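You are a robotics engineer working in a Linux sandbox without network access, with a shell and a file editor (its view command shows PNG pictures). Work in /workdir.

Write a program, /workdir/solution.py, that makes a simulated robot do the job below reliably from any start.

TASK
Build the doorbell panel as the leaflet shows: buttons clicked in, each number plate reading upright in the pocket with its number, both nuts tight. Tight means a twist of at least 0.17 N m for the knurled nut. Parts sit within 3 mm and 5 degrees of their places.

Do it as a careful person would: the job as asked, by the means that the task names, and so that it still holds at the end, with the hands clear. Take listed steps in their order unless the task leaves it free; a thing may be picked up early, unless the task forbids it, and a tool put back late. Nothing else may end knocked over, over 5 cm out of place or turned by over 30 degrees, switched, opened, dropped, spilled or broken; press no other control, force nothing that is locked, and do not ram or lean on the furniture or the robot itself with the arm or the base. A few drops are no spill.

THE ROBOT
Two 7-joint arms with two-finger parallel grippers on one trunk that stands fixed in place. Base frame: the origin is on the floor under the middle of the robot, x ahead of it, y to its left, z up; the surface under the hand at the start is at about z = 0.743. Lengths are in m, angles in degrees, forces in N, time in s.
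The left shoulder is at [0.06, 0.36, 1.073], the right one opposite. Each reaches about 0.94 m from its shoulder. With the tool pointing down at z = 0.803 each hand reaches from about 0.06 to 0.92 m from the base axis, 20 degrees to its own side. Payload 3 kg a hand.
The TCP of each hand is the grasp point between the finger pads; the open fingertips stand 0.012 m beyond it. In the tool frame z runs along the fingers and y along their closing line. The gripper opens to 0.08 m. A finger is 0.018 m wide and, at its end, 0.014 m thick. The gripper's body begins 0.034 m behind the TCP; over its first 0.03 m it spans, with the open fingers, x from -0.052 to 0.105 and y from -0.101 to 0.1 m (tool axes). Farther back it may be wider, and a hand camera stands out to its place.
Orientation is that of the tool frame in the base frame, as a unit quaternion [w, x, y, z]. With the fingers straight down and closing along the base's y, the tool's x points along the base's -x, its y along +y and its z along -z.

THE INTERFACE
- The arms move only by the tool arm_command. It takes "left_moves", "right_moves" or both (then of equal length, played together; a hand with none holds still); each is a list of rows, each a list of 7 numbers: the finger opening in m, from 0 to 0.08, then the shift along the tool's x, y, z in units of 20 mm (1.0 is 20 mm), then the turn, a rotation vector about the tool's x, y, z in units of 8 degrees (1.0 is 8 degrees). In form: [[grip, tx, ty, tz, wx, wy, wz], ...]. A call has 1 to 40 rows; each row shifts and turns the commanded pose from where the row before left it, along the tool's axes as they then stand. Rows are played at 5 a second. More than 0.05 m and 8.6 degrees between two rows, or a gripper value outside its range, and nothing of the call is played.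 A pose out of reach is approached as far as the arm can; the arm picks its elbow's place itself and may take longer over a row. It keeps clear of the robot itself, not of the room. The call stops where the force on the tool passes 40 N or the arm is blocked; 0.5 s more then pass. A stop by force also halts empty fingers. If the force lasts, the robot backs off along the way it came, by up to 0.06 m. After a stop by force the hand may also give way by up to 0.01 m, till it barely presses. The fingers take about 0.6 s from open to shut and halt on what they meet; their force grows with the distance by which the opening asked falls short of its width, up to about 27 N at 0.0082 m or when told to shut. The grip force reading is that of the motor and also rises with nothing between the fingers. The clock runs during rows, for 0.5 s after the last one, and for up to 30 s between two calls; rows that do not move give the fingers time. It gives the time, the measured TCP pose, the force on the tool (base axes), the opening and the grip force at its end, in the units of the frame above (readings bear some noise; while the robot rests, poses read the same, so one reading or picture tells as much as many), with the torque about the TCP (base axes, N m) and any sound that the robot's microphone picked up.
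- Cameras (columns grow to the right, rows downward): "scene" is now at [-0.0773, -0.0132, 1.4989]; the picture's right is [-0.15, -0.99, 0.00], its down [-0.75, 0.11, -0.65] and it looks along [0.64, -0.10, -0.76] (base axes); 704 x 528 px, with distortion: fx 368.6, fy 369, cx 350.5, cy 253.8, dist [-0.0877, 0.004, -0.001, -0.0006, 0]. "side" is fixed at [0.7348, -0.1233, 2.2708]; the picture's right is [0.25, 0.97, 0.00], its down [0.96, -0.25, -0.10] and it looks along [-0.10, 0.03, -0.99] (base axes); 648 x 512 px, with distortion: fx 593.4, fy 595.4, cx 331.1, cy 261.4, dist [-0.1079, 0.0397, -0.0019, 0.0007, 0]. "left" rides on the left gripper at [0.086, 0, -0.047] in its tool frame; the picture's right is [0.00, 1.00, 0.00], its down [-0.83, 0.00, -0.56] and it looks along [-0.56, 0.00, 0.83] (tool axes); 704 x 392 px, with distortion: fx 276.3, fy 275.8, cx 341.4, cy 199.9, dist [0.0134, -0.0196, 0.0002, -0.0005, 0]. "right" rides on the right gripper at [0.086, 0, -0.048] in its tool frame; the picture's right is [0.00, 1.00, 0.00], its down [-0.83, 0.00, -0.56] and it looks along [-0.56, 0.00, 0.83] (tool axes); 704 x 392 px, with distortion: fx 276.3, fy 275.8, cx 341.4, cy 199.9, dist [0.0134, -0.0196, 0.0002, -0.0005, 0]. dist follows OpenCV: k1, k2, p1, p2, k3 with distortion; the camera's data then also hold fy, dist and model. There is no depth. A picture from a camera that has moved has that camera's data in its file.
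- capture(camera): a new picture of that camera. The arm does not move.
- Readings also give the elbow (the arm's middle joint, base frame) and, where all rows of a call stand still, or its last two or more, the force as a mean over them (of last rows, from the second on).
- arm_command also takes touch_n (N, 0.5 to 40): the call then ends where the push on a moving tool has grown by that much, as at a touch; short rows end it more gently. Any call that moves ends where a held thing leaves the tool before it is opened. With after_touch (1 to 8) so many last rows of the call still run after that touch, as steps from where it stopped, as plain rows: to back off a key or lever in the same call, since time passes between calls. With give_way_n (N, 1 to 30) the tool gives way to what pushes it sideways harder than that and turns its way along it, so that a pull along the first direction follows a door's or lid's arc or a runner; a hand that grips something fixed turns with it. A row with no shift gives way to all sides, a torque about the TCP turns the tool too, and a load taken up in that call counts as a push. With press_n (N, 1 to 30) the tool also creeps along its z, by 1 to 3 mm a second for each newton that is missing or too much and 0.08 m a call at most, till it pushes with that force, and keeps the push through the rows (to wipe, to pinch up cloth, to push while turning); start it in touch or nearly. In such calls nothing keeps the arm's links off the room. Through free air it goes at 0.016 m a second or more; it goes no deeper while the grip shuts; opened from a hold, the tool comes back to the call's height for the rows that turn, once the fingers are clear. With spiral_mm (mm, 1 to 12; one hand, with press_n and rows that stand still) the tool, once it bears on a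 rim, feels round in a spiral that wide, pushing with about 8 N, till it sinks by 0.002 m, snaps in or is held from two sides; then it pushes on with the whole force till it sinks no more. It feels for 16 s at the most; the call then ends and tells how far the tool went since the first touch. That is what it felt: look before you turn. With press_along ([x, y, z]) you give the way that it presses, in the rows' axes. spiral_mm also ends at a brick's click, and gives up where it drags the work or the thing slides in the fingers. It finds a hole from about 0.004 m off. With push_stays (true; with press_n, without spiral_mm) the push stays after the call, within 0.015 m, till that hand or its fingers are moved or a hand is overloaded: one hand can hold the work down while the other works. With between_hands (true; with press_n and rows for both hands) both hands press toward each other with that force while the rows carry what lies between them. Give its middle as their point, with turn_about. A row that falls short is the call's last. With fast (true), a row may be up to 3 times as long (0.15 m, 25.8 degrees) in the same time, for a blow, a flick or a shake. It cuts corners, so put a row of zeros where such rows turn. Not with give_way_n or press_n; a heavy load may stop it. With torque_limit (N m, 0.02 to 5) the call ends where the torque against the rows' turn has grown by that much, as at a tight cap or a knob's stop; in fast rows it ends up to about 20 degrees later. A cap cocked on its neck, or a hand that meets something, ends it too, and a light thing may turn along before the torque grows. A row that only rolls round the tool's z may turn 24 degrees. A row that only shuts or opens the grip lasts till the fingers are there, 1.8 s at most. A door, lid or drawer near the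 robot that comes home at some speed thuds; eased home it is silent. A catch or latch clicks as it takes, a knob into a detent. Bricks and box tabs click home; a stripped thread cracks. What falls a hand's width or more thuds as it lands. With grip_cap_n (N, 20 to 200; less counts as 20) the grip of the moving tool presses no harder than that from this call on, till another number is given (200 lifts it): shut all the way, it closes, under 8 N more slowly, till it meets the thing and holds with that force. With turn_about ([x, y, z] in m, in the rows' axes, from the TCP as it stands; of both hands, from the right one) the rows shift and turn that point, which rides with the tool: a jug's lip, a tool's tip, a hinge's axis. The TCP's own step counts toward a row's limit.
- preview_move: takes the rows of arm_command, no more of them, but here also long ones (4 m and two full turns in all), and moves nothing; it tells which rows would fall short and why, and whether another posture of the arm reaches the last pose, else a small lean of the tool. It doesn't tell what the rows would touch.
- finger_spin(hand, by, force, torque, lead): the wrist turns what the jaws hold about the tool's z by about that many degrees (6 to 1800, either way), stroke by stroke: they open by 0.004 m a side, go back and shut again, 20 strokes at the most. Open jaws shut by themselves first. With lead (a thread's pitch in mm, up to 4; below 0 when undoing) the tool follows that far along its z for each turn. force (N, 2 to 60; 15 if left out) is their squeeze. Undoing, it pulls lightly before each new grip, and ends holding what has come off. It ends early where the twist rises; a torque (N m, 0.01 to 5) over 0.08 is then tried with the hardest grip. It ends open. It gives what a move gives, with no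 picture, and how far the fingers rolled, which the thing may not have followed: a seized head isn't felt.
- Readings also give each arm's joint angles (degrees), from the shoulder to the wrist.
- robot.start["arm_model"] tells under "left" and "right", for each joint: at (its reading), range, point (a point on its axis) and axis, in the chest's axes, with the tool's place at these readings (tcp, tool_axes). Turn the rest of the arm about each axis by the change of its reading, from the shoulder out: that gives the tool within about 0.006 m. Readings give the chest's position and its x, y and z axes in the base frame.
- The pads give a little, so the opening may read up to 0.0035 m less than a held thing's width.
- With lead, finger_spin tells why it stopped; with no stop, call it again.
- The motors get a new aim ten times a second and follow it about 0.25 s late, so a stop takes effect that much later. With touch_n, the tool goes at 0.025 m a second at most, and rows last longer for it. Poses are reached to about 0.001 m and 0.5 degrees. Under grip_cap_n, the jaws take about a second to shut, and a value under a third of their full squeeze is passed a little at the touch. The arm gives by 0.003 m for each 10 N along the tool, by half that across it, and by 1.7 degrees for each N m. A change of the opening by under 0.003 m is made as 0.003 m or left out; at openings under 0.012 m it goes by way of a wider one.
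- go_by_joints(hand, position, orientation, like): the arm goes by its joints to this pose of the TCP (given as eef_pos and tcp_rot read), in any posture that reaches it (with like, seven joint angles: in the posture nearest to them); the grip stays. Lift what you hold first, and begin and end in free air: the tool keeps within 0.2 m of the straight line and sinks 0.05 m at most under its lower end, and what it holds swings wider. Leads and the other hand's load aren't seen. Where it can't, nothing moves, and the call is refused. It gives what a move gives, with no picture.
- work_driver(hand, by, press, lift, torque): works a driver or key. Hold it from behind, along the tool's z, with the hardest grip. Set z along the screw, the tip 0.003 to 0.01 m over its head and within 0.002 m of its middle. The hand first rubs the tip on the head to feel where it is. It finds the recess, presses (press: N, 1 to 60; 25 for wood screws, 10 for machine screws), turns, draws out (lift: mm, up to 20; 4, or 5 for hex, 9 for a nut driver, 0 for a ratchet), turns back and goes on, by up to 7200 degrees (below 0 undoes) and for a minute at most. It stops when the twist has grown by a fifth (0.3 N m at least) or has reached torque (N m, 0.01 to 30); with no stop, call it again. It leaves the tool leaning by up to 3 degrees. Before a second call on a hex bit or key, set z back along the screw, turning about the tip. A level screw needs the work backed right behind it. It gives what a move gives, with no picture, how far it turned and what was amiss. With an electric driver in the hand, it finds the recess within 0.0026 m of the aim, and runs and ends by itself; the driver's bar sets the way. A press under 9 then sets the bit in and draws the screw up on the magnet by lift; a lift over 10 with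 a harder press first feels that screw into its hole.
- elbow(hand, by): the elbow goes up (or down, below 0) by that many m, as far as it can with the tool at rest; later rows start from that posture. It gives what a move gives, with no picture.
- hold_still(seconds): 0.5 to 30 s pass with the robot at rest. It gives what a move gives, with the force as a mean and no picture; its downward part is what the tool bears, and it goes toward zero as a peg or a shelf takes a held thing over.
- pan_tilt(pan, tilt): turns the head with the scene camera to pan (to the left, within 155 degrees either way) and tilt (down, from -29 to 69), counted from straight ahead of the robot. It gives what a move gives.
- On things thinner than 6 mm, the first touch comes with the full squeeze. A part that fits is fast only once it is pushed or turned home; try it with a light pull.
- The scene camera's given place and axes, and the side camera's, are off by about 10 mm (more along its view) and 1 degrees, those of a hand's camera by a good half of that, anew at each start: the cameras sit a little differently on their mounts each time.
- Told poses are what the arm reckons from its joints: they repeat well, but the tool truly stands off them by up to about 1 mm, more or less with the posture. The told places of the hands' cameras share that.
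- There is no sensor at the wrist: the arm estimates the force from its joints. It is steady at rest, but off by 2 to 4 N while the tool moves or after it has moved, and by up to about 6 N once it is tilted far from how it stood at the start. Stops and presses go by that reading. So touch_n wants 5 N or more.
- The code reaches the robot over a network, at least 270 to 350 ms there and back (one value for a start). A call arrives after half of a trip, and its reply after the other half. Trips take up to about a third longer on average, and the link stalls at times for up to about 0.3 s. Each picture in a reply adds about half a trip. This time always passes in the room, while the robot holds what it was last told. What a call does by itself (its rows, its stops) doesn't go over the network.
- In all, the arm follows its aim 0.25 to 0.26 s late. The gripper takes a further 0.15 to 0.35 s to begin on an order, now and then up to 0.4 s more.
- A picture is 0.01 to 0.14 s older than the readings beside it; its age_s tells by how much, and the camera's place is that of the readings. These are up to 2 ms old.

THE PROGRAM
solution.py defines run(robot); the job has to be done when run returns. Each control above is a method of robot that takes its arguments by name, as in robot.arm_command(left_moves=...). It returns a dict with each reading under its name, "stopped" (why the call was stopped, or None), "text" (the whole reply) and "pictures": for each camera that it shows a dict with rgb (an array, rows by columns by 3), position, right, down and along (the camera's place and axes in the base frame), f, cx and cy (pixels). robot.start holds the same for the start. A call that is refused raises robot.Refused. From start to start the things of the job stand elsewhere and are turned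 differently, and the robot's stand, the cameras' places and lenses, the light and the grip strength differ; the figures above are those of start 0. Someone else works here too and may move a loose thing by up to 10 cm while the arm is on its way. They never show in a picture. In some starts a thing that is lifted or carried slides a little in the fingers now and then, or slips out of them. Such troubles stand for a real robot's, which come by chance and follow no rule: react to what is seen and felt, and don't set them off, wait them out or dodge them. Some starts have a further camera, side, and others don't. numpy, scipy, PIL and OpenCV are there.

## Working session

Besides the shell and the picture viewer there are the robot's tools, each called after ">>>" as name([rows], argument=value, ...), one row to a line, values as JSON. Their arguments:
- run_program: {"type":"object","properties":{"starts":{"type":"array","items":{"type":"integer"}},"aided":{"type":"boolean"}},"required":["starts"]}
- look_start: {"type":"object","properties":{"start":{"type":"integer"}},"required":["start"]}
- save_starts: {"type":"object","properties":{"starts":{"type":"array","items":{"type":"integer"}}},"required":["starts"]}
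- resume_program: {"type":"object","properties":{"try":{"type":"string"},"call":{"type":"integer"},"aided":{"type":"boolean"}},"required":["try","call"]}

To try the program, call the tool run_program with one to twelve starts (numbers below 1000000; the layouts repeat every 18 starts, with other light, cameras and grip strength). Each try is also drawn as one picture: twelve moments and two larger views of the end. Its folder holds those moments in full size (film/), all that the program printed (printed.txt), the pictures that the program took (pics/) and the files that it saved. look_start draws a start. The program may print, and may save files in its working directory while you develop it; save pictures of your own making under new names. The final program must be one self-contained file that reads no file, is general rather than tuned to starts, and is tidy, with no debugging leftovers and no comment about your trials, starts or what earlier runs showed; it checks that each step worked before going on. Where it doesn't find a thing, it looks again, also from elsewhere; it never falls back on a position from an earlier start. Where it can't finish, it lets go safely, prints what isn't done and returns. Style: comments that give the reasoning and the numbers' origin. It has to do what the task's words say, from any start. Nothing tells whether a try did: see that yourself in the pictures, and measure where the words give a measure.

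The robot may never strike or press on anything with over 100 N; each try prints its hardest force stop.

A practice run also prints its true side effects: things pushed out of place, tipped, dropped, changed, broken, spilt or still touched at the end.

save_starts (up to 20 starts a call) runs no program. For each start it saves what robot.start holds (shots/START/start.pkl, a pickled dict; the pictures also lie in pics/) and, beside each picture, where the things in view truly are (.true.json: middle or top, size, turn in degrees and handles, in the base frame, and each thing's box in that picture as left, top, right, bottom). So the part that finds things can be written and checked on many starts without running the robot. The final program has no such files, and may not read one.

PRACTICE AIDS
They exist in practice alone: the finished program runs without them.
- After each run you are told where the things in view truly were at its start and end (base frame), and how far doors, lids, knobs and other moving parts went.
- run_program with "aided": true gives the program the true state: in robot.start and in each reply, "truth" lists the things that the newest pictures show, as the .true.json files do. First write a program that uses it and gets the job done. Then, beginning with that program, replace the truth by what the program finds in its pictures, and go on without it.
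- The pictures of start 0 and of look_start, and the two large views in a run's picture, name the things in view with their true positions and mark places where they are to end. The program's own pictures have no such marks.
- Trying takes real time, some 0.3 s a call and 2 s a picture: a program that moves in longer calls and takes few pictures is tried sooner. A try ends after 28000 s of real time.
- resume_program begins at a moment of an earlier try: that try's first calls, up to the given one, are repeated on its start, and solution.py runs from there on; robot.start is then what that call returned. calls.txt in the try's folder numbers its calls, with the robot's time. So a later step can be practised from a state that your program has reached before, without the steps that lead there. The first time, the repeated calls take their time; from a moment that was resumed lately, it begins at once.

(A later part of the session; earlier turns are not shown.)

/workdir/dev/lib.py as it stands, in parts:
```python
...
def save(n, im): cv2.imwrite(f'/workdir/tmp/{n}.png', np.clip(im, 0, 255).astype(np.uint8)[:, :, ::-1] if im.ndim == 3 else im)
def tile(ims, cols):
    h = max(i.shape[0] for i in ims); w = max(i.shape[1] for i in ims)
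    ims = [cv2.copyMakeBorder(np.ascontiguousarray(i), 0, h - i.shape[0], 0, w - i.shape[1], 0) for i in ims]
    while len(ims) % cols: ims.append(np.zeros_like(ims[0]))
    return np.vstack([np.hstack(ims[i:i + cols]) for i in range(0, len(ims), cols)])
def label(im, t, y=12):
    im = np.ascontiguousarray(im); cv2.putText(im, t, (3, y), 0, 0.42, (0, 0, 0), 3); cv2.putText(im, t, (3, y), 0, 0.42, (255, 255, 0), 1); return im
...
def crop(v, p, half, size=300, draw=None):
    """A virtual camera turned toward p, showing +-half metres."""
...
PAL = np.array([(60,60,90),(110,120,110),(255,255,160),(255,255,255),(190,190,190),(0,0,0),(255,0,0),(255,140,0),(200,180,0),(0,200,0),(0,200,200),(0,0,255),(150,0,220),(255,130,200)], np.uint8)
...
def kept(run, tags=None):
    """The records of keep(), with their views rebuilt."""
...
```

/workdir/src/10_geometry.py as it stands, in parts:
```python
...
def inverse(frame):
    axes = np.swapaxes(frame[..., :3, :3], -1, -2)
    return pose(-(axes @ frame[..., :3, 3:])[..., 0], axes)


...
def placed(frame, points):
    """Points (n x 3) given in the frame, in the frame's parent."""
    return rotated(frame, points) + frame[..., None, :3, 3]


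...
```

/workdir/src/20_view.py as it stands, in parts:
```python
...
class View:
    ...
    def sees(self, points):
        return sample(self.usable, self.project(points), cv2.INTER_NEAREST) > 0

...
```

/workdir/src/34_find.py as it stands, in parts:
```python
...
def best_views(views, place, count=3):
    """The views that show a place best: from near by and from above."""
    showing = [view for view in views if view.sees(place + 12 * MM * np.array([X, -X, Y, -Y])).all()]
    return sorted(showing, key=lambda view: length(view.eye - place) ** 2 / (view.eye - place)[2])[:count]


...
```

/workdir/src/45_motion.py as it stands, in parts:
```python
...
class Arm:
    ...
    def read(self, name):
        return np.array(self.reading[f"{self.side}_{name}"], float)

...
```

```bash
cd /workdir && cat dev/lib.py; cat src/22_colour.py src/34_find.py src/32_fit.py
```

```text
"""Loads the sources for offline work."""
import glob, pickle, json, os, sys, time
for _f in sorted(glob.glob('/workdir/src/*.py')): exec(compile(open(_f).read(), _f, 'exec'))
np.set_printoptions(precision=3, suppress=True, linewidth=200)
VERBOSE = [False]
def log(*a):
    if VERBOSE[0]: print(*a)
def keep(*a): pass
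def chaos(*a): pass
def read_log(run):
    f = open(f'/workdir/runs/{run}/log.pkl', 'rb'); out = []
    while True:
        try: out.append(pickle.load(f))
        except EOFError: return out
def decoded(o):
    if isinstance(o, dict) and o.get('pictures'):
        o = dict(o); o['pictures'] = {n: dict(p, rgb=cv2.imdecode(np.frombuffer(p['rgb'], np.uint8), 1)) if isinstance(p['rgb'], bytes) else p for n, p in o['pictures'].items()}
    return o
def save(n, im): cv2.imwrite(f'/workdir/tmp/{n}.png', np.clip(im, 0, 255).astype(np.uint8)[:, :, ::-1] if im.ndim == 3 else im)
def tile(ims, cols):
    h = max(i.shape[0] for i in ims); w = max(i.shape[1] for i in ims)
    ims = [cv2.copyMakeBorder(np.ascontiguousarray(i), 0, h - i.shape[0], 0, w - i.shape[1], 0) for i in ims]
    while len(ims) % cols: ims.append(np.zeros_like(ims[0]))
    return np.vstack([np.hstack(ims[i:i + cols]) for i in range(0, len(ims), cols)])
def label(im, t, y=12):
    im = np.ascontiguousarray(im); cv2.putText(im, t, (3, y), 0, 0.42, (0, 0, 0), 3); cv2.putText(im, t, (3, y), 0, 0.42, (255, 255, 0), 1); return im
class Refused(Exception): pass
class DryRobot:
    """Follows rows exactly; for checking plans without the simulator."""
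    Refused = Refused
    def __init__(s, start):
        s.start = pickle.load(open(f'/workdir/shots/{start}/start.pkl', 'rb')); s.state = {k: v for k, v in s.start.items() if k != 'pictures'}
        s.kin = {n: Kinematics(s.start, n) for n in ('left', 'right')}; s.t = 0
    def arm_command(s, **k):
        n = 'left' if 'left_moves' in k else 'right'; st = s.state = dict(s.state)
        T = pose(st[n + '_eef_pos'], Rotation.from_quat(np.roll(st[n + '_tcp_rot'], -1)).as_matrix())
        path = []
        for r in np.array(k[n + '_moves']):
            assert length(r[1:4]) <= 2.5 and length(r[4:]) * 8 <= 8.6, r
            T = T @ pose(r[1:4] * .02, Rotation.from_rotvec(np.radians(r[4:] * 8)).as_matrix()); s.t += .2; path.append(T)
        s.t += .8; s.calls = getattr(s, 'calls', 0) + 1
        st[n + '_eef_pos'] = T[:3, 3]; st[n + '_tcp_rot'] = np.roll(Rotation.from_matrix(T[:3, :3]).as_quat(), 1); st[n + '_joint angles'] = s.kin[n].follow(np.array(st[n + '_joint angles']), np.array(path))[0][-1]
        return st
    def go_by_joints(s, hand, position, orientation, like):
        s.state = dict(s.state); s.state[hand + '_joint angles'] = np.array(like); s.t += 1.5; s.postures = getattr(s, 'postures', 0) + 1; return s.state
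GATHER = ['010_start0'] + [f'011_start{s}' for s in (1, 2, 3, 4, 6, 7, 8, 9, 10, 11, 14, 16)] + ['009_start13']
def load_views(run, base=None):
    L = read_log(run); st = last = L[0][2]; views = []
    if base: st = pickle.load(open(f'/workdir/runs/{base}/log.pkl', 'rb'))[2]
    for i, (n, k, o) in enumerate(L):
        if n == 'capture' and k['camera'] in ('left', 'right'):
            s = k['camera']; v = View(decoded(o)['pictures'][s]); v.side = s; v.index = i
            v.joints = np.array(last[s + '_joint angles']); v.gap = last[s + '_finger_gap']
            t0 = pose(st[s + '_eef_pos'], Rotation.from_quat(np.roll(st[s + '_tcp_rot'], -1)).as_matrix())
            v.told_tool = v.told @ inverse(inverse(t0) @ View(st['pictures'][s]).told)
            v.read_tool = pose(last[s + '_eef_pos'], Rotation.from_quat(np.roll(last[s + '_tcp_rot'], -1)).as_matrix())
            views.append(v)
        if isinstance(o, dict) and 'left_eef_pos' in o: last = o
    return st, views
def gathered(run):
    st, views = load_views(run); d = pickle.load(open(f'/workdir/runs/{run}/prep.pkl', 'rb'))
    for v, (c, t, k) in zip(views, d['cams']): v.camera, v.tool, v.calib = c, t, k
    for side in ('left', 'right'):
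        vs = [v for v in views if v.side == side]
        if vs:
            c = colour_cast(vs[:10])
            for v in vs: v.cast = c
    return views, d['truth']
def later_views(run, base):
    st, views = load_views(run, base); d = pickle.load(open(f'/workdir/runs/{base}/prep.pkl', 'rb'))
    casts = {v.side: v.cast for v in gathered(base)[0]}
    for v in views:
        c = Calibration(d['cal'][v.side][0]); c.values = d['cal'][v.side][1]; c.apply(v); v.cast = casts[v.side]
    return views, d['truth']
def crop(v, p, half, size=300, draw=None):
    """A virtual camera turned toward p, showing +-half metres."""
    p = np.array(p, float); z = unit(p - v.eye); x = unit(np.cross(z, v.camera[:3, 1])); y = np.cross(z, x)
    g = np.linspace(-half, half, size); P = p + g[None, :, None] * x + g[:, None, None] * y
    im = np.ascontiguousarray(sample(v.rgb, v.project(P), cv2.INTER_CUBIC))
    for pts, col in (draw or []):
        r = pts - v.eye; r = r * (length(p - v.eye) / (r @ z))[:, None]
        for a, b in zip((r @ x / half + 1) * (size - 1) / 2, (r @ y / half + 1) * (size - 1) / 2): cv2.circle(im, (int(a * 8), int(b * 8)), 5, col, -1, cv2.LINE_AA, 3)
    return im

PAL = np.array([(60,60,90),(110,120,110),(255,255,160),(255,255,255),(190,190,190),(0,0,0),(255,0,0),(255,140,0),(200,180,0),(0,200,0),(0,200,200),(0,0,255),(150,0,220),(255,130,200)], np.uint8)

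def culprit(arm, joints, reached=None):
    if reached is not None and not reached.all(): return 'unreached at %d/%d %s' % (np.argmin(reached), len(reached), joints[np.argmin(reached)].round())
    c, r = arm.spheres(joints); o, sz = arm.other.spheres(arm.other.read('joint angles')); large = sz > .02
    opts = {'other': (length(c[:, :, None] - o[large]) - sz[large] - .06).min(2) - r, 'room': arm.room.clearance(c) - r + 1e-6}
    for i, (lo, hi) in enumerate(FURNITURE): opts['box%d' % i] = box_distance(c, lo, hi) - r
    k = min(opts, key=lambda k: opts[k].min()); i, j = np.unravel_index(np.argmin(opts[k]), opts[k].shape)
    return '%s %.3f row %d/%d sphere %d at %s' % (k, opts[k].min(), i, len(joints), j, c[i, j].round(2))

def kept(run, tags=None):
    """The records of keep(), with their views rebuilt."""
    L = [e for e in read_log(run) if not isinstance(e[2], str)]; f = open(f'/workdir/runs/{run}/keep.pkl', 'rb'); out = []; SH = {s.name: s for s in KIT}
    P = {a['side']: a['panel'] for a in pickle.load(open(glob.glob(f'/workdir/runs/{run}/state_*.pkl')[0], 'rb'))['arms']}
    while True:
        try: r = pickle.load(f)
        except EOFError: return out
        if tags and r['tag'] not in tags: continue
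        vs = []
        for d in r['views']:
            n, k, o = L[d['n']]; v = View(decoded(o)['pictures'][k['camera']]); v.side = k['camera']; v.truth = o.get('truth')
            v.camera, v.tool, v.gap, v.cast, v.n = d['camera'], d['tool'], d['gap'], d['cast'], d['n']; v.panel = P[v.side]; vs.append(v)
        out.append(dict(r, views=vs, shape=SH[r['name']], run=run))
def outline(shape, frame, v):
    return placed(frame, shape.visible_edges(placed(inverse(frame), v.eye[None])[0])[0])
def inventory_at(run, step):
    st = pickle.load(open(f'/workdir/runs/{run}/state_{step}.pkl', 'rb')); SH = {s.name: s for s in KIT}
    room = Room(); room.leaflet = st['leaflet']; inv = Inventory(room)
    inv.loose, inv.fitted = ([Part(SH[n], f) for n, f, _ in st[k]] for k in ('loose', 'fitted')); return inv
def job_at(run, step):
    """A dry job in the state of a checkpoint."""
    S = pickle.load(open(f'/workdir/runs/{run}/state_{step}.pkl', 'rb')); r = DryRobot(0); r.start = S['start'] or pickle.load(open(f'/workdir/runs/{run}/log.pkl', 'rb'))[2]
    r.kin = {n: Kinematics(r.start, n) for n in ('left', 'right')}; job = Job(r); job.inventory = inventory_at(run, step); job.room = job.inventory.room; job.room.margin = .015
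    arms = [Arm(r, a['side'], job.room, a['panel']) for a in S['arms']]; arms[0].other, arms[1].other = arms[1], arms[0]
    for arm, a in zip(arms, S['arms']): arm.rest, arm.ready, arm.reading, arm.commanded = a['rest'], a['ready'], a['reading'], a['commanded']
    job.arms = [a for a in arms if a.ready]; return job
# ======================================================================================
# Telling materials by colour
# ======================================================================================

# A tint is (log red/green, log blue/green), counted from that of grey. It stays the same in
# light and shade. The figures are medians over hand pictures of each material.
MAT_TINT, WOOD_TINT, TAPE_TINT = np.array([[-0.18, -0.13], [0.17, -0.26], [-0.01, 0.04]])
WOOD_LIGHTER = 0.37  # than the mat, in log brightness
# For each colour: the direction of its tint, the spread of that, and the least strength.
# The strength parts green from the mat, orange from the wood, yellow from a blend of the two.
HUES = {"red": (-12, 15, 0.3), "orange": (-50, 17, 0.45), "yellow": (-86, 19, 0.28), "green": (-139, 18, 0.33),
        "teal": (-179, 18, 0.24), "blue": (124, 28, 0.2), "purple": (64, 18, 0.2), "pink": (20, 16, 0.18)}
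LABELS = ["unseen", "ground", "mixed", "white", "grey", "black", *HUES]


def evidence(**weights):
    """How much each label speaks for a material (1) or against it (-1)."""
    weights = {"unseen": 0, "ground": -1, "mixed": 0.2, "white": 0, "grey": 0, "black": 0, **weights}
    return np.array([weights.get(label, -0.5) for label in LABELS], np.float32)


EVIDENCE = {**{colour: evidence(**{colour: 1}) for colour in HUES},
            "brass": evidence(yellow=1, orange=0.5, mixed=0.3, white=-0.3),
            "white": evidence(white=1, grey=0.8, black=0.3, mixed=0.3),
            "black": evidence(black=1, grey=0.7, white=-0.3),
            "steel": evidence(white=1, grey=1, black=1, mixed=1, ground=-0.6),
            "mirror": evidence(white=1, grey=1, black=1, mixed=1, ground=-0.1),
            "hole": evidence(black=1, mixed=0.5, white=-0.5, ground=0),
            "window": evidence(ground=1, white=-1, grey=-0.5)}


def tints(rgb):
    logs = np.log(rgb + np.float32(8))
    return logs[..., ::2] - logs[..., 1:2]


def colour_cast(views):
    """The tint that a camera gives to grey, from the mat around the panel."""
    points = plane(-PANEL_HALF - 0.045, PANEL_HALF + 0.045, 5 * MM, MAT_Z)
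    points = points[~inside(points, [-PANEL_HALF, PANEL_HALF], 0.02)]
    return np.median(np.concatenate([tints(view.colours(points[view.sees(points)])) for view in views]), 0) - MAT_TINT


def label_pixels(view):
    """For each pixel, its index into LABELS."""
    smooth = cv2.GaussianBlur(view.rgb.astype(np.float32), (0, 0), 0.7)
    tint, bright = tints(smooth) - np.float32(view.cast), np.log(smooth.max(2) + 8)
    strength, hue = length(tint), np.degrees(np.arctan2(tint[..., 1], tint[..., 0]))
    size = bright.shape[::-1]

    def enlarged(coarse):
        return cv2.resize(coarse.astype(np.float32), size)

    rays = view.rays(plane((1.5, 1.5), np.array(size) - 2.5, 4)[..., :2])
    high, low = view.on_level(rays, MAT_Z), view.on_level(rays, BENCH_Z)
    mat = (enlarged(inside(high, MAT, 10 * MM)) > 0) & (length(tint - MAT_TINT) < 0.08)
    wood = (enlarged(inside(high, MAT, -3 * MM)) < 1) & (length(tint - WOOD_TINT) < 0.11)

    # Brightness counts against that of the mat in the same light; 4.85 is its usual level.
    level, weight = (cv2.GaussianBlur(each[::4, ::4].astype(np.float32), (0, 0), 10)
                     for each in (bright * (mat | wood) - WOOD_LIGHTER * wood, mat | wood))
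    bright -= enlarged((level + 4.85e-3) / (weight + 1e-3))
    tape = (enlarged(inside(low, TAPE, 4 * MM)) > 0) & (length(tint - TAPE_TINT) < 0.06) & (bright < 0.4)

    labels = np.full(bright.shape, LABELS.index("mixed"), np.uint8)
    for name, least in (("black", -9), ("grey", -0.1), ("white", 0.25)):
        labels[(strength < 0.13) & (bright > least)] = LABELS.index(name)
    for name, (direction, spread, least) in HUES.items():
        labels[(strength > least) & (np.abs(wrapped(hue - direction)) < spread)] = LABELS.index(name)
    panel = np.any([inside(view.on_level(rays, z), [-PANEL_HALF, PANEL_HALF], MM) for z in (0, MAT_Z / 2, MAT_Z)], 0)
    printed = inside(view.on_level(rays, FLOOR), [POCKETS[3] - (0.025, 0.012), POCKETS[4] + (0.025, 0.012)])
    printed |= length(view.on_level(rays, FLOOR)[..., :2] - SPEAKER_WELL) < 0.025
    panel = (enlarged(panel) > 0) & (strength < 0.18)
    labels[panel & (enlarged(printed) > 0)] = LABELS.index("unseen")  # white there may be print or a part
    labels[mat | wood | tape | (panel & (bright < 0.25))] = LABELS.index("ground")
    return labels * view.usable * (enlarged(inside(low, BENCH, -6 * MM)) > 0.5)
RANDOM = np.random.default_rng(0)
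LEVEL = np.array([3 * MM, 3 * MM, 0.3 * MM, 0.01, 0.01, 6])  # spreads for a part that lies flat
ANY_WAY = np.array([3 * MM, 3 * MM, 3 * MM, 10, 10, 10])
# The strokes of "FLAT" on a label, and a bar for the digit: x, y of both ends in mm.
LETTERING = np.array([[-13, -2.7, -13, 2.8], [-13, 2.6, -9.6, 2.6], [-13, 0, -9.8, 0], [-7.7, 2.8, -7.7, -2.4],
                      [-7.7, -2.4, -4.2, -2.4], [-3, -2.7, -0.7, 2.8], [-0.7, 2.8, 1.7, -2.7], [-2, -1, 0.7, -1],
                      [2.1, 2.6, 6.5, 2.6], [4.3, 2.6, 4.3, -2.7], [11.7, 2.6, 11.7, -2.6]]) * MM


def ground_height(points):
    heights = np.where(inside(points, MAT), MAT_Z, BENCH_Z)
    on_panel = inside(points, [-PANEL_HALF, PANEL_HALF])
    spots = points[on_panel][:, None, :2]
    heights[on_panel] = FLOOR * ((np.abs(spots - POCKETS) < POCKET_HALF).all(2) | (length(spots - SOCKETS) < SOCKET_RADIUS)
                                 | (length(spots - SPEAKER_WELL) < WELL_RADIUS)).any(1)
    return heights


def lowered(shape, frames, surface=ground_height):
    """The frames moved up or down till the part touches the surface."""
    points = placed(frames, np.r_[shape.hull, shape.skin])
    return shift(z=(surface(points) - points[..., 2]).max(-1)) @ frames


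def colour_match(shape, frames, views):
    """For each frame, how much of the part's area shows the right colours, and how much shows."""
    matching, shown = 0, 1e-6
    for view in views:
        labels = view.labels(placed(frames, shape.skin))
        areas = shape.shown(placed(inverse(frames), view.eye[None])[:, 0]) * (labels > 0) / len(views)
        matching += np.sum(areas * shape.evidence[np.arange(len(shape.skin)), labels], 1)
        shown += areas.sum(1)
    return matching, shown


def edge_match(shape, frames, views):
    """For frames that differ little, the share of the part's edges that the pictures confirm."""
    found, expected = 0.0, 1e-6
    for view in views:
        points, tangents, trust = shape.visible_edges(placed(inverse(frames[0]), view.eye[None])[0])
        trust = trust * view.sees(placed(frames[0], points))
        normals = view.across(placed(frames[0], points), rotated(frames[0], tangents))[1]
        found += np.tanh(view.contrast(view.project(placed(frames, points)), normals) / 0.09) @ trust
        expected += trust.sum()
    return found / expected


def quality(shape, frame, views):
    """Near 1 for a true fit, under 0.5 for a false one."""
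    matching, shown = colour_match(shape, frame[None], views)
    return np.cbrt(matching / np.maximum(shown, 0.4) * edge_match(shape, frame[None], views) ** 2)[0]


def climb(score, frame, spread, rounds=5):
    """Random search for a higher score, in steps that shrink. The spread is as for refine()."""
    for size in np.geomspace(1, 0.25, rounds):
        moves = RANDOM.normal(size=(36, 6)) * np.r_[spread[:3], np.radians(spread[3:])] * size
        moves[0] = 0
        trials = nudged(frame, moves)
        frame = trials[np.argmax(score(trials))]
    return frame


def likeness(shape, frames, views):
    return 0.6 * colour_match(shape, frames, views)[0] + edge_match(shape, frames, views)


def ways_to_lie(shape, place, surface):
    """For each way of lying near a place: poses (by heading first), and whether they are level."""
    ring = turn(Z, np.arange(0, 360, 45))[:, :3, 0]
    spots = place * [1, 1, 0] + 0.25 * shape.radius * np.r_[[0 * X], ring]
    grounds = surface(place + shape.radius * np.array([0.8 * ring, 0.4 * ring]))
    for rest in shape.rests:
        yaws = [0] if shape.round and abs(rest[2, 2]) > 0.99 else np.arange(0, 360, 15)
        turned = turn(Z, yaws)[:, None] @ rest
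        for ground in np.unique(grounds):
            yield pose(spots + (ground - placed(rest, shape.hull)[:, 2].min()) * Z) @ turned, True
        if np.ptp(grounds):  # it may lean on the step
            leans, downhill = ((15, 30, 55) if rest[2, 2] > 0.99 else (20,)), ring
            if shape is FACE_PLATE:
                leans, downhill = (6, 10, 16), unit(-(grounds[:1] - grounds[0].mean()) @ ring)
            for lean in leans:
                tipping = turn(np.cross(Z, downhill), lean)[:, None]
                yield lowered(shape, pose(spots) @ tipping @ turned[:, None], surface), False


def locate(shape, place, views, surface, effort=2):
    """The pose of a part near a place, however it lies. More effort follows up more guesses."""
    def by_colour(frames):
        return colour_match(shape, frames, views)[0]

    def by_both(frames):
        return likeness(shape, frames, views)

    def spread(level):
        step, lean = 0.1 * shape.radius, 0 if level else shape.wobble
        return np.array([step, step, lean * 0.15 * MM, lean, lean, 4 + shape.wobble])

    def finish(frame, level):
        for size in (0.5, 0.12) if shape is FACE_PLATE else (0.5,):
            frame = climb(by_both, frame, size * spread(level), 4)
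        frame = refine(shape, frame, views, LEVEL if level else ANY_WAY, (3, 2, 1.5))
        # A free fit always scores a little higher, so it has to be clearly better.
        return by_both(frame[None])[0] - (0 if level else 0.06), frame

    guesses = []
    for frames, level in ways_to_lie(shape, place, surface):
        # Colours hardly tell one end from the other, so each range of headings gets a guess.
        for sector in np.array_split(frames, min(len(frames), effort)):
            sector = sector.reshape(-1, 4, 4)
            frame = climb(by_colour, sector[np.argmax(by_colour(sector))], spread(level), 3)
            guesses.append((by_both(frame[None])[0], frame, level))
    fits = [finish(frame, level) for _, frame, level in sorted(guesses, key=lambda guess: -guess[0])[:effort + 1]]
    best = max(fits, key=lambda fit: fit[0])
    leaning = finish(best[1], False)  # on another part
    locate.fits = [(round(float(s), 2), round(angle_between(f[:3, 2], Z))) for s, f in fits + [leaning]] #dev
    return leaning[1] if leaning[0] > best[0] + 0.03 else best[1]


def legibility(frame, views):
    """Above zero if the plate's label reads along its x axis, below if it reads the other way."""
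    window = plane((-14.5 * MM, -4 * MM), (14.5 * MM, 4 * MM), 0.5 * MM, 8.2 * MM).reshape(-1, 3)
    share = np.linspace(0, 1, 12)[:, None, None]
    strokes = (share * LETTERING[:, :2] + (1 - share) * LETTERING[:, 2:]).reshape(-1, 2)
    ink = np.exp(-(length(window[:, None, :2] - strokes).min(1) / MM) ** 2)
    points, votes = placed(frame, window), [0.0]
    for view in views:
        if view.sees(points).all() and angle_between(view.eye - frame[:3, 3], frame[:3, 2]) < 70:
            dark = -view.colours(points).mean(1)
            votes.append(np.corrcoef(dark, ink)[0, 1] - np.corrcoef(dark, ink[::-1])[0, 1])
    return max(votes, key=abs)


def best_views(views, place, count=3):
    """The views that show a place best: from near by and from above."""
    showing = [view for view in views if view.sees(place + 12 * MM * np.array([X, -X, Y, -Y])).all()]
    return sorted(showing, key=lambda view: length(view.eye - place) ** 2 / (view.eye - place)[2])[:count]


def likely_places(shape, views, raster):
    """Points of the raster where the views agree on the part's main colour, the surest first."""
    table = np.maximum(EVIDENCE[shape.prisms[0].material], 0)
    votes, weights = 0, 1e-9
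    for view in views:
        labels = view.labels(raster)
        weight = (labels > 0) * unit(view.eye - raster)[..., 2] ** 2
        votes, weights = votes + weight * table[labels], weights + weight
    step = raster[0, 1, 0] - raster[0, 0, 0]
    core, around = (cv2.GaussianBlur((votes / np.maximum(weights, 0.5)) ** 2, (0, 0), share * shape.radius / step)
                    for share in (0.35, 1.2))
    heat = core - around
    peaks = (heat >= cv2.dilate(heat, np.ones((5, 5)))) & (heat > 0.08)
    return raster[peaks][np.argsort(-heat[peaks])]


def find_leaflet(views):
    """The middle of the leaflet's lower edge, with z up along the paper; or None."""
    x, z = grid(np.linspace(-0.57, 0.57, 58) * LEAFLET_SIZE[0], np.array([-15, -9, -4, 4, 9, 15, 40]) * MM)
    paper = np.where((np.abs(x) < LEAFLET_SIZE[0] / 2) & (z > 0), 1, -1)
    table = EVIDENCE["white"].round()

    def score(frames):
        labels = np.array([view.labels(placed(frames, np.c_[x, 0 * x, z])) for view in views])
        return np.mean(table[labels].sum(0) / np.maximum((labels > 0).sum(0), 1) * paper, 1)

    across, back, yaw = grid(np.arange(-0.2, 0.21, 0.05), np.arange(0.15, 0.36, 0.012), np.arange(-24, 25, 4))
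    frames = shift(across, back, BENCH_Z) @ turn(Z, yaw) @ turn(X, -LEAFLET_LEAN)
    frame = climb(score, frames[np.argmax(score(frames))], [0.025, 0.006, 0, 0, 0, 2], 9)
    return frame if score(frame[None])[0] > 0.6 else None
def edge_matches(shape, frame, view, reach):
    """The part's visible edge points, the pixels they snap to, their normals and weights."""
    points, tangents, trust = shape.visible_edges(placed(inverse(frame), view.eye[None])[0])
    seen = view.sees(placed(frame, points))
    pixels, normals = view.across(placed(frame, points[seen]), rotated(frame, tangents[seen]))
    pixels, contrast = view.snap(pixels, normals, reach)
    return points[seen], pixels, normals, trust[seen] * np.clip(contrast / 0.08 - 0.15, 0, 1)


def refine(shape, frame, views, spread, reaches=(4, 2.5, 1.5, 1.5)):
    """Moves the part's edges onto the pictures' edges.

    The spread says how far it may shift (m) and turn (degrees) along each of the views' axes.
    """
    spread = np.r_[spread[:3], np.radians(spread[3:])]
    scaled = np.zeros(6)
    for reach in reaches:
        current = nudged(frame, scaled * spread)
        probes = nudged(current, 1e-5 * np.eye(6))
        misses, slopes, weights = [], [], []
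        for view in views:
            points, pixels, normals, weight = edge_matches(shape, current, view, reach)
            miss = np.sum((view.project(placed(current, points)) - pixels) * normals, -1)
            probed = np.sum((view.project(placed(probes, points)) - pixels) * normals, -1)
            misses.append(miss)
            slopes.append((probed - miss).T / 1e-5 * spread)
            weights.append(weight)
        misses, slopes, weights = (np.concatenate(each) for each in (misses, slopes, weights))
        step = np.zeros(6)
        for tolerance in (reach, reach / 2, reach / 3, reach / 3):  # stray edges count ever less
            weighted = slopes.T * (weights / (1 + ((misses + slopes @ step) / tolerance) ** 2))
            step = -np.linalg.solve(weighted @ slopes + np.eye(6), weighted @ misses + scaled)
        scaled += step
    return nudged(frame, scaled * spread)
```

```bash
cd /workdir && cat src/30_shapes.py src/20_view.py
```

```text
# ======================================================================================
# The parts' shapes
# ======================================================================================

class Prism:
    """An upright cylinder (radius) or box (two half widths) of a part. Sizes are in mm.

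    One without height is a mark on a face. Trust is less for rounded or mirroring edges,
    which don't show quite where they are.
    """

    def __init__(self, half, bottom, top, material, centre=(0, 0), trust=1.0, facing=1):
        self.half, self.centre = np.atleast_1d(half) * MM, np.array([*centre, 0]) * MM
        self.bottom, self.top = bottom * MM, top * MM
        self.material, self.trust, self.facing = material, trust, facing
        self.round, self.flat = len(self.half) == 1, bottom == top

    def distance(self, points):
        across = (points - self.centre)[..., :2]
        across = length(across)[..., None] if self.round else np.abs(across)
        along = np.maximum(self.bottom - points[..., 2:], points[..., 2:] - self.top)
        excess = np.concatenate([across - self.half, along], -1)
        deepest = np.maximum(np.maximum(excess[..., 0], excess[..., 1]), excess[..., -1])
        return length(np.maximum(excess, 0)) + np.minimum(deepest, 0)

    def corners(self, sides):
        if self.round:
            return self.centre + self.half * turn(Z, np.arange(sides) * 360 / sides)[:, :3, 0]
        return self.centre + np.array([[1, -1, 0], [1, 1, 0], [-1, 1, 0], [-1, -1, 0]]) * [*self.half, 0]

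    def edges(self, spacing):
        """Rows of: point, tangent, the normals of the two faces, sharpness, trust."""
        rows = []

        def line(a, b, one, other, sharp):
            count = max(1, round(length(b - a) / spacing))
            for share in (np.arange(count) + 0.5) / count:
                rows.append([*(a + share * (b - a)), *unit(b - a), *one, *other, sharp, self.trust])

        sides = max(16, round(6.3 * self.half[0] / spacing))
        ring = self.corners(sides)
        if self.round:  # the middles of the polygon's sides are to lie on the circle
            ring = self.centre + (ring - self.centre) / np.cos(np.pi / sides)
        ends = [(self.top, self.facing)] if self.flat else [(self.top, 1), (self.bottom, -1)]
        for (a, b), (z, up) in itertools.product(zip(ring, np.roll(ring, -1, 0)), ends):
            line(a + z * Z, b + z * Z, up * Z, up * Z if self.flat else unit(np.cross(b - a, Z)), True)
        if not self.flat:
            ring = self.corners(48)
            normals = unit(np.cross(ring - np.roll(ring, 1, 0), Z))
            for corner, one, other in zip(ring, normals, np.roll(normals, -1, 0)):
                line(corner + self.bottom * Z, corner + self.top * Z, one, other, not self.round)
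        return np.array(rows)


class Shape:
    """A kind of part. Its origin is the middle of its outline and height, z points up.

    Sizes are in mm. The sides are the ways to grip it, as the heading of the closing line
    and the width there; the first one suits its seat. The fingertips go past the handle by depth.
    """

    def __init__(self, name, height, prisms, spacing, rests, sides, depth, self_righting=30, handle=(0, 0, 0)):
        self.name, self.height, self.prisms = name, height * MM, prisms
        self.sides, self.depth, self.handle = sides, depth * MM, np.array(handle) * MM
        self.self_righting = self_righting  # it falls back onto its foot from this tilt
        self.solids = [prism for prism in prisms if not prism.flat]
        self.round = all(prism.round for prism in prisms)
        self.rests = np.array(rests)  # the ways in which it can lie on a level top
        self.edges = np.concatenate([prism.edges(spacing * MM) for prism in prisms])
        self.hull = np.concatenate([solid.corners(16) + z * Z for solid in self.solids
                                    for z in (solid.bottom, solid.top)])
        self.radius = length(self.hull).max()
        self.skin, self.normals, self.materials = self.cover(1.6 * spacing * MM)
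        self.evidence = np.array([EVIDENCE[material] for material in self.materials])
        self.wobble = np.degrees(2.5 * MM / self.radius)  # what a fit of its tilt may be off by
        self._shown = {}

    def distance(self, points):
        return np.min([solid.distance(points) for solid in self.solids], 0)

    def relief(self, points):
        """The height of the upright part's top at each point; -1 beside it and in its windows."""
        heights = np.full(points.shape[:-1], -1.0)
        for prism in self.prisms:
            over = prism.distance(points * [1, 1, 0] + prism.top * Z) <= 0
            heights[over] = -1 if prism.material == "window" else prism.top
        return heights

    def cover(self, spacing):
        """Evenly spread points on the surface, their normals and their materials."""
        ticks = np.arange(-self.radius, self.radius, spacing)
        # A skew lattice meets all faces alike.
        points = rotated(turn(unit(np.array([1, 2, 3])), 50), np.stack(grid(ticks, ticks, ticks), 1))
        points = points[np.abs(self.distance(points)) < spacing / 2]
        normals = unit(np.stack([self.distance(points + 1e-5 * axis) - self.distance(points)
                                 for axis in (X, Y, Z)], 1))
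        points = points - self.distance(points)[:, None] * normals
        materials = np.full(len(points), self.prisms[0].material, object)
        for prism in self.prisms:
            # A mark may stand a little proud of the face that bears it.
            onto = points * [1, 1, 0] + prism.top * Z if prism.flat else points
            bears = (prism.distance(onto) < 0.01 * MM) & (length(onto - points) < 2 * MM)
            points[bears], materials[bears] = onto[bears], prism.material
        if self.name == "nut":  # its flat faces are polished
            materials[(materials == "steel") & (np.abs(normals[:, 2]) > 0.7)] = "mirror"
        return points, normals, materials

    def unhidden(self, points, eye):
        """Which of the points on the part the part itself doesn't hide from the eye."""
        way = np.geomspace(0.7 * MM, 50 * MM, 14)[:, None, None] * unit(eye - points)
        return self.distance(points + way).min(0) > -0.05 * MM

    def visible_edges(self, eye):
        """Points, tangents and trust of the edges that show from the eye (part's frame)."""
        sight = unit(eye - self.edges[:, :3])
        one, other = (np.sum(sight * self.edges[:, i:i + 3], 1) > 0 for i in (6, 9))
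        edges = self.edges[np.where(self.edges[:, 12] > 0, one | other, one ^ other)]
        edges = edges[self.unhidden(edges[:, :3], eye)]
        return edges[:, :3], edges[:, 3:6], edges[:, 13]

    def shown(self, eyes):
        """For each eye (part's frame), the area with which each point of the skin shows."""
        sights = unit(eyes)
        cells, which = np.unique(np.round(4 * sights), axis=0, return_inverse=True)
        for cell in map(tuple, cells):
            if cell not in self._shown:
                far = 0.15 * unit(np.array(cell))
                self._shown[cell] = self.unhidden(self.skin + 0.7 * MM * self.normals, far)
        table = np.array([self._shown[cell] for cell in map(tuple, cells)])
        return np.maximum(sights @ self.normals.T, 0) * table[which.ravel()] * (4 / len(self.skin))


def tipped(*degrees):
    return [turn(X, angle) for angle in degrees]


SPEAKER = Shape("speaker", 16, [Prism(23, -7.5, 7.5, "black")], 4, tipped(0, 90), [(0, 46)], 0.5, 45)
BUTTON = Shape("button", 19, [Prism(8, -9.2, 6.7, "brass"), Prism(5.65, 8.3, 8.3, "white")],
               1.7, tipped(0, 90, 180), [(0, 16)], 1, 34)
NUT = Shape("nut", 16, [Prism(12.3, -3, 8, "steel"), Prism(7, -8, -3, "steel", trust=0.5),
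                        Prism(3.35, 8, 8, "hole"), Prism(3.35, -8, -8, "hole", facing=-1)],
            1.8, tipped(0, 43, 90, 180), [(0, 24.6)], 0, 30)
PLATE_COLOURS = ["red", "orange", "yellow", "green", "teal", "blue", "purple", "pink"]  # 1 to 8
PLATES = [Shape(f"plate {number}", 16,
                [Prism((23.7, 10.7), -8, -3.9, colour, trust=0.4), Prism((21.7, 8.7), -3.9, 7.7, colour, trust=0.6),
                 Prism((16, 6), 8.2, 8.2, "white")],
                2.5, tipped(0, 100, 180) + [turn(Y, 100)], [(90, 18.5), (0, 46)], 0, 45)
          for number, colour in enumerate(PLATE_COLOURS, 1)]
BACK_PANEL = Shape("back panel", 0, [Prism(PANEL_HALF / MM, MAT_Z / MM, 0, "black")], 8, tipped(0), [], 0)
BAR_X = 26 * MM
FACE_PLATE = Shape("face plate", 24,
                   [Prism(PANEL_HALF / MM, -12, -9.7, "steel"), Prism((6, 60), -9.7, 11, "white", (BAR_X / MM, 0), 0.2),
                    Prism(27, -9.7, 3, "steel", SPEAKER_WELL / MM, 0.2)]
                   + [Prism(half, -9.7, -9.7, "window", centre / MM) for half, centres in
                      (((23.25, 10.3), POCKETS), (9.4, SOCKETS), (4.2, STUDS)) for centre in centres],
                   7, tipped(0), [(0, 14)], 1, handle=(BAR_X / MM, 0, 3))
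# ======================================================================================
# Pictures
# ======================================================================================

def sample(image, pixels, interpolation=cv2.INTER_LINEAR):
    """The image's values at an array of pixel positions of any shape."""
    flat = pixels.reshape(-1, 2).astype(np.float32)
    count = len(flat)
    block = np.zeros((count // 1024 + 1, 1024, 2), np.float32)  # remap limits each side
    block.reshape(-1, 2)[:count] = flat
    values = cv2.remap(image, block, None, interpolation, borderMode=cv2.BORDER_CONSTANT)
    return values.reshape(-1, *image.shape[2:])[:count].reshape(pixels.shape[:-1] + image.shape[2:])


def plane(low, high, step, z=0.0):
    """A level raster of points: rows run along y, columns along x."""
    x, y = np.meshgrid(np.arange(low[0], high[0] + step / 2, step),
                       np.arange(low[1], high[1] + step / 2, step))
    return np.stack([x, y, np.full_like(x, z)], -1)


def finger_blocks(gap):
    """Corners (tool frame) of each finger's pad and of the slanted stem behind it."""
    pad = [(0, TIP), (FINGER_THICKNESS, TIP), (0, -7 * MM), (FINGER_THICKNESS, -7 * MM)]
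    stem = [(9 * MM, -5 * MM), (16 * MM, -5 * MM), (16 * MM, -24 * MM), (27 * MM, -24 * MM)]
    return [np.array([[x, side * (gap / 2 + y), z] for y, z in outline
                      for x in (-FINGER_HALF_WIDTH, FINGER_HALF_WIDTH)])
            for side in (-1, 1) for outline in (pad, stem)]


class View:
    """One picture and the camera that took it."""

    def __init__(self, picture):
        self.rgb = np.asarray(picture["rgb"], np.uint8)
        axes = np.array([picture["right"], picture["down"], picture["along"]]).T
        self.told = pose(picture["position"], Rotation.from_matrix(axes).as_matrix())
        self.camera = self.told
        self.focal = np.array([picture["f"], picture.get("fy", picture["f"])])
        self.centre = np.array([picture["cx"], picture["cy"]]) - 0.5  # told from the corner
        self.distortion = np.array(picture.get("dist", np.zeros(5)), float)
        self.told_tool = self.tool = self.gap = self.cast = None  # known for a hand's picture
        self._usable = self._slopes = None

    @property
    def eye(self):
        return self.camera[:3, 3]

    def project(self, points):
        local = (points - self.eye) @ self.camera[:3, :3]
        depth = np.maximum(local[..., 2], 1e-4)
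        x, y = local[..., 0] / depth, local[..., 1] / depth
        # The lens model folds back beyond the picture's corners, so it is frozen there.
        r2 = np.minimum(x * x + y * y, 2.6)
        k1, k2, p1, p2, k3 = self.distortion
        gain = 1 + r2 * (k1 + r2 * (k2 + r2 * k3)) + np.clip(2 * (p1 * y + p2 * x), -0.1, 0.1)
        return (np.stack([x * gain + p2 * r2, y * gain + p1 * r2], -1)
                * self.focal + self.centre)

    def rays(self, pixels):
        wanted = (pixels - self.centre) / self.focal
        flat = cv2.undistortPoints(wanted.reshape(-1, 1, 2), np.eye(3), self.distortion)
        flat = flat.reshape(pixels.shape)
        return unit(rotated(self.camera, np.concatenate([flat, np.ones_like(flat[..., :1])], -1)))

    def on_level(self, rays, z):
        """Where the rays meet the level z."""
        return self.eye + rays * ((z - self.eye[2]) / np.minimum(rays[..., 2], -1e-3))[..., None]

    @property
    def usable(self):
        """Mask of the pixels that show neither the border nor the hand's own fingers."""
        if self._usable is None:
            self._usable = np.zeros(self.rgb.shape[:2], np.uint8)
            self._usable[3:-3, 3:-3] = 1
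            if self.tool is not None:
                for block in finger_blocks(self.gap):
                    self.paint(self._usable, placed(self.tool, block), 0, margin=3)
        return self._usable

    def paint(self, mask, points, value, margin=0):
        """Fills the outline of a convex body in a mask."""
        pixels = np.clip(self.project(points), -3000, 3000)
        hull = cv2.convexHull(np.round(pixels).astype(np.int32))
        cv2.fillConvexPoly(mask, hull, value)
        if margin:
            cv2.polylines(mask, [hull], True, value, 2 * margin)

    def sees(self, points):
        return sample(self.usable, self.project(points), cv2.INTER_NEAREST) > 0

    def colours(self, points):
        return sample(self.rgb, self.project(points)).astype(np.float32)

    def label_map(self):
        return label_pixels(self)

    def labels(self, points):
        return sample(self.label_map, self.project(points), cv2.INTER_NEAREST)

    def blank(self, part):
        """Takes a part's own colours out of the labels. What lies on it in other colours stays."""
        outline = np.zeros_like(self.usable)
        corners = placed(part.frame, part.shape.hull)
        if self.sees(corners).any():
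            self.paint(outline, corners, 1, margin=2)
            self.label_map[(outline > 0) & (part.shape.evidence.max(0) > 0)[self.label_map]] = 0

    @property
    def slopes(self):
        """Gradients of log colour across and down (times 10000), which don't depend on the light."""
        if self._slopes is None:
            logs = np.log(cv2.GaussianBlur(self.rgb.astype(np.float32), (0, 0), 0.8) + 20)
            self._slopes = [cv2.Sobel(logs, cv2.CV_32F, dx, 1 - dx, scale=1e4 / 8).astype(np.int16)
                            for dx in (1, 0)]
        return self._slopes

    def across(self, points, tangents):
        """Pixels of points on edges, and the unit normals of those edges in the picture."""
        pixels = self.project(points)
        along = unit(self.project(points + 0.2 * MM * tangents) - pixels)
        return pixels, np.stack([-along[..., 1], along[..., 0]], -1)

    def contrast(self, pixels, normals):
        """The colour gradient along the normals, less what runs across them."""
        gx, gy = (sample(g, pixels) * np.float32(1e-4) for g in self.slopes)
        nx, ny = normals[..., :1].astype(np.float32), normals[..., 1:].astype(np.float32)
        return np.maximum(length(gx * nx + gy * ny) - length(gx * ny - gy * nx), 0)

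    def snap(self, pixels, normals, reach):
        """Moves expected edge pixels along their normals onto the nearest strong edge.

        Returns the new pixels and their contrast.
        """
        steps = np.arange(-reach - 0.5, reach + 0.6, 0.5)
        line = pixels[:, None] + steps[:, None] * normals[:, None]
        strength = self.contrast(line, normals[:, None])
        peaks = (strength[:, 1:-1] >= strength[:, :-2]) & (strength[:, 1:-1] > strength[:, 2:])
        strength, steps = strength[:, 1:-1] * peaks, steps[1:-1]
        best = np.argmax(np.sqrt(strength) * np.exp(-(steps / reach) ** 2), 1)
        # The lens blurs in linear light: only there is the steepest point the true edge.
        near = steps[best][:, None] + np.arange(-2.0, 2.1, 0.25)
        line = pixels[:, None] + near[..., None] * normals[:, None]
        light = sample(self.rgb.astype(np.float32), line, cv2.INTER_CUBIC) ** 2
        slope = length(light[:, 2:] - light[:, :-2])
        weight = np.maximum(slope - 0.7 * slope.max(1, keepdims=True), 0) + 1e-6
        offset = np.sum(weight * near[:, 1:-1], 1) / weight.sum(1)
        return pixels + offset[:, None] * normals, strength[np.arange(len(best)), best]


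# ======================================================================================
# Finding the back panel, and calibrating a hand on it
# ======================================================================================

PANEL_RIM = 20 * MM  # of mat around the panel that is part of its template


def panel_template(step):
    """Brightness and greenness of the empty panel, seen from above."""
    points = plane(-PANEL_HALF - PANEL_RIM, PANEL_HALF + PANEL_RIM, step)
    on_mat = ~inside(points, [-PANEL_HALF, PANEL_HALF])
    bright = 0.45 * on_mat + 0.45 * (length(points[..., :2] - SPEAKER_WELL) < 23 * MM)
    for pocket, socket in zip(POCKETS, SOCKETS):
        for half, gain in (((23 * MM, 11 * MM), 0.4), ((4 * MM, 7 * MM), 0.45)):
            bright += gain * inside(points, [pocket - half, pocket + half])
        bright += 0.5 * (length(points[..., :2] - socket) < 4 * MM)
    return cv2.GaussianBlur(np.dstack([bright, 0.45 * on_mat]).astype(np.float32), (0, 0), 1)


def match_panel(view, frame, reach, yaws, step):
    """Best match of the panel's template within reach of the frame's origin: score, pose."""
    template = panel_template(step)
    points = placed(frame, plane((-reach, -reach), (reach, reach), step))
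    seen = view.sees(points)
    if not seen.any():
        return 0.0, frame
    logs = np.log(view.colours(points) + 10)
    green = np.clip(2 * logs[..., 1] - logs[..., 0] - logs[..., 2], 0, 0.6)
    picture = np.dstack([logs.mean(2), green])
    blank = np.median(picture[seen], 0)
    picture[~seen] = blank
    middle = (len(picture) - 1) / 2
    best = 0.0, frame
    for yaw in yaws:
        spin = cv2.getRotationMatrix2D((middle, middle), float(yaw), 1)
        level = cv2.warpAffine(picture, spin, picture.shape[:2], borderValue=blank.tolist())
        scores = cv2.matchTemplate(level, template, cv2.TM_CCOEFF_NORMED)
        # A blank area correlates with anything, so half the template's contrast is asked.
        power = cv2.matchTemplate(level, template, cv2.TM_CCOEFF)
        scores[power < 0.4 * template.var((0, 1)).sum() * template[..., 0].size] = 0
        _, score, _, corner = cv2.minMaxLoc(scores)
        if score > best[0]:
            x, y = (np.array(corner) - middle) * step + PANEL_HALF + PANEL_RIM
            best = score, frame @ turn(Z, yaw) @ shift(x, y)
    return best


def find_digits(view, panel):
    """Numbers and pixels of the centroids of the pockets' digits that the view shows."""
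    window = plane((-9 * MM, -10 * MM), (9 * MM, 10 * MM), 0.25 * MM)
    numbers, pixels = [], []
    for number, centre in enumerate(DIGITS):
        for _ in range(4):
            points = placed(panel, centre + window)
            grey = view.colours(points).min(2)
            dark, light = np.percentile(grey, [35, 97])
            ink = np.clip(2 * (grey - dark) / (light - dark + 1e-6) - 0.5, 0, 1) + 1e-9
            centre = centre + np.tensordot(ink, window, 2) / ink.sum()
        cut_off = max(ink[[0, -1]].max(), ink[:, [0, -1]].max()) > 0.3
        # The pocket's rim hides part of a digit that is seen too much aslant.
        sight = rotated(inverse(panel), view.eye - points[0, 0])
        steep = abs(sight[0]) < 2.5 * sight[2] and abs(sight[1]) < 0.75 * sight[2]
        if light > 1.3 * dark and steep and not cut_off and view.sees(points).all():
            numbers.append(number)
            pixels.append(view.project(placed(panel, centre[None]))[0])
    return numbers, np.reshape(pixels, (-1, 2))


def find_outline(view, panel):
    """Points on the panel's top edges that stand against the mat: points, pixels, normals."""
    share = np.linspace(-0.9, 0.9, 8)
    outward = np.repeat([X, -X, Y, -Y], len(share), 0)
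    tangents = np.cross(Z, outward)
    points = (outward + np.tile(share, 4)[:, None] * tangents) * [*PANEL_HALF, 0]
    there = placed(panel, points)
    pixels, normals = view.across(there, rotated(panel, tangents))
    pixels, contrast = view.snap(pixels, normals, 4)
    wall_hidden = np.sum((view.eye - there) * rotated(panel, outward), 1) < -10 * MM
    good = view.sees(there) & wall_hidden & (contrast > 0.04)
    return points[good], pixels[good], normals[good]
```

```bash
cd /workdir && cat > tmp/v.py <<'E'
exec(open('/workdir/dev/lib.py').read())
R=kept('032_start208',['hunt'])
print([(r['n'],len(r['views'])) for r in R])
v0=R[2]['views'][0]
p=placed(inverse(v0.panel),np.array([[0.676,0.001,0.793]]))[0]; print(p)
vs=[v for r in R if r['n']>109 for v in r['views']]
b=best_views(vs,p,6)
ims=[label(crop(v,p,.06,260),'%d'%v.n) for v in b]
for v in b:
    w=v.rgb; v.rgb=PAL[v.label_map]; ims.append(crop(v,p,.06,260)); v.rgb=w
save('a',tile(ims,6))
E
python3 tmp/v.py
```

```text
[(99, 3), (118, 3), (125, 3), (134, 3), (141, 3), (148, 3), (155, 3), (165, 3), (171, 3), (179, 3), (186, 3), (192, 3), (198, 3), (205, 3), (211, 3), (219, 3), (226, 3), (232, 3), (239, 3), (246, 3), (252, 3), (260, 3), (267, 3), (273, 3), (279, 3)]
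[0.015 0.006 0.008]
```

View /workdir/tmp/a.png

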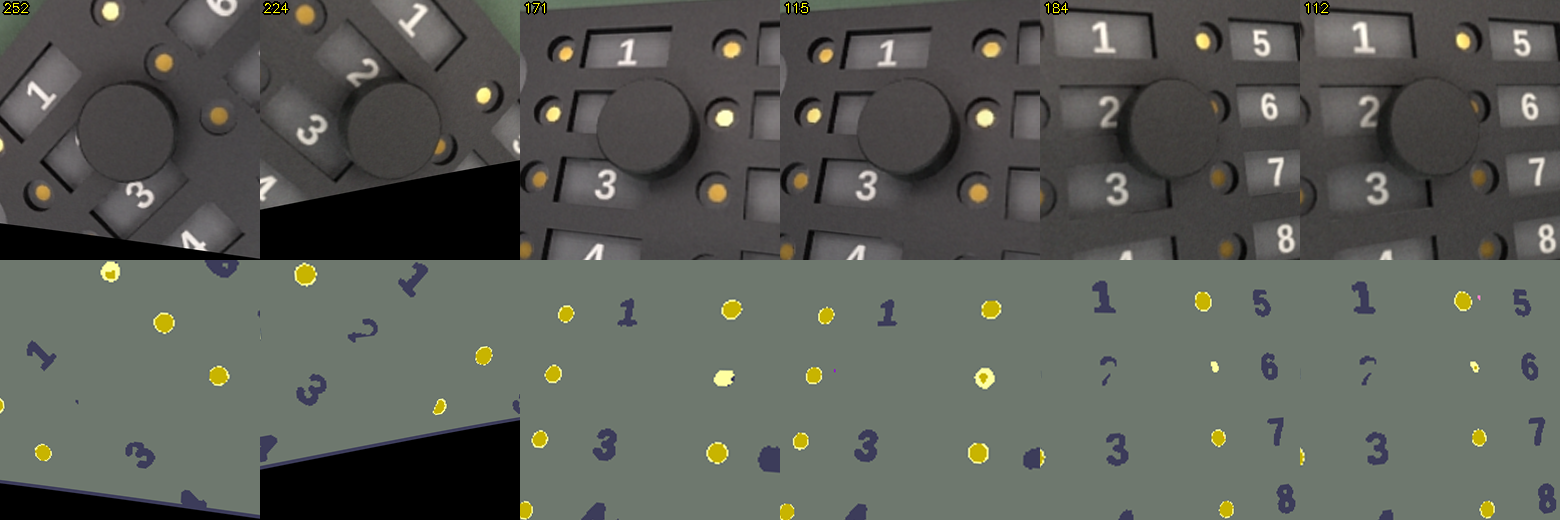

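```bash
cd /workdir && grep -H "CHAOS" runs/02[0-8]*/trace.txt | grep -E "nut|speaker" | cut -c1-140; cat tmp/chaos_off.json
```

```text
runs/028_start21/trace.txt:[669 1470s] CHAOS nut [0.0607 0.0038 0.    ]
runs/028_start21/trace.txt:[1271 3079s] CHAOS gave up the nut is nowhere to be seen
runs/028_start26/trace.txt:[680 1636s] CHAOS nut [-0.0193  0.0116  0.    ]
runs/028_start26/trace.txt:[938 2234s] CHAOS gave up the nut is nowhere to be seen
runs/028_start35/trace.txt:[507 1029s] CHAOS nut [ 0.1024 -0.0407  0.    ]
runs/028_start35/trace.txt:[720 1645s] CHAOS gave up the nut is nowhere to be seen
runs/028_start41/trace.txt:[520 1217s] CHAOS nut [ 0.0685 -0.0147  0.    ]
runs/028_start41/trace.txt:[658 1545s] CHAOS gave up the nut is nowhere to be seen
runs/028_start46/trace.txt:[590 1268s] CHAOS nut [ 0.0405 -0.0455  0.    ]
runs/028_start46/trace.txt:[1038 2490s] CHAOS gave up the nut isn't where it was
runs/028_start85/trace.txt:[641 1389s] CHAOS nut [-0.1064  0.0495  0.    ]
runs/028_start85/trace.txt:[962 2266s] CHAOS gave up the nut is nowhere to be seen
{"face":1.0,"nut":0.7}
```

```bash
cd /workdir && cat > tmp/v.py <<'E'
exec(open('/workdir/dev/lib.py').read())
C={'21':(669,(.0607,.0038)),'26':(680,(-.0193,.0116)),'35':(507,(.1024,-.0407)),'41':(520,(.0685,-.0147)),'46':(590,(.0405,-.0455)),'85':(641,(-.1064,.0495))}
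ims=[]; out={}
for s,(n,p) in C.items():
    R=kept('028_start'+s,['hunt']); p=np.array([*p,.01])
    vs=[v for r in R if n<r['n']<n+130 for v in r['views']]
    vs=[v for v in vs if v.sees(np.array([[x,0,0] for x in (-.1,0,.1)])).any()]
    for v in vs: v._usable=None
    out[s]=(p,vs)
    b=best_views(vs,p,3)
    ims+=[label(crop(v,p,.07,260),'%s %d'%(s,v.n)) for v in b]
    del R
pickle.dump({s:(p,[v.__dict__ for v in vs]) for s,(p,vs) in out.items()},open('/workdir/tmp/nutviews.pkl','wb'))
save('a',tile(ims,6))
E
python3 tmp/v.py
```

```text
(no output)
```

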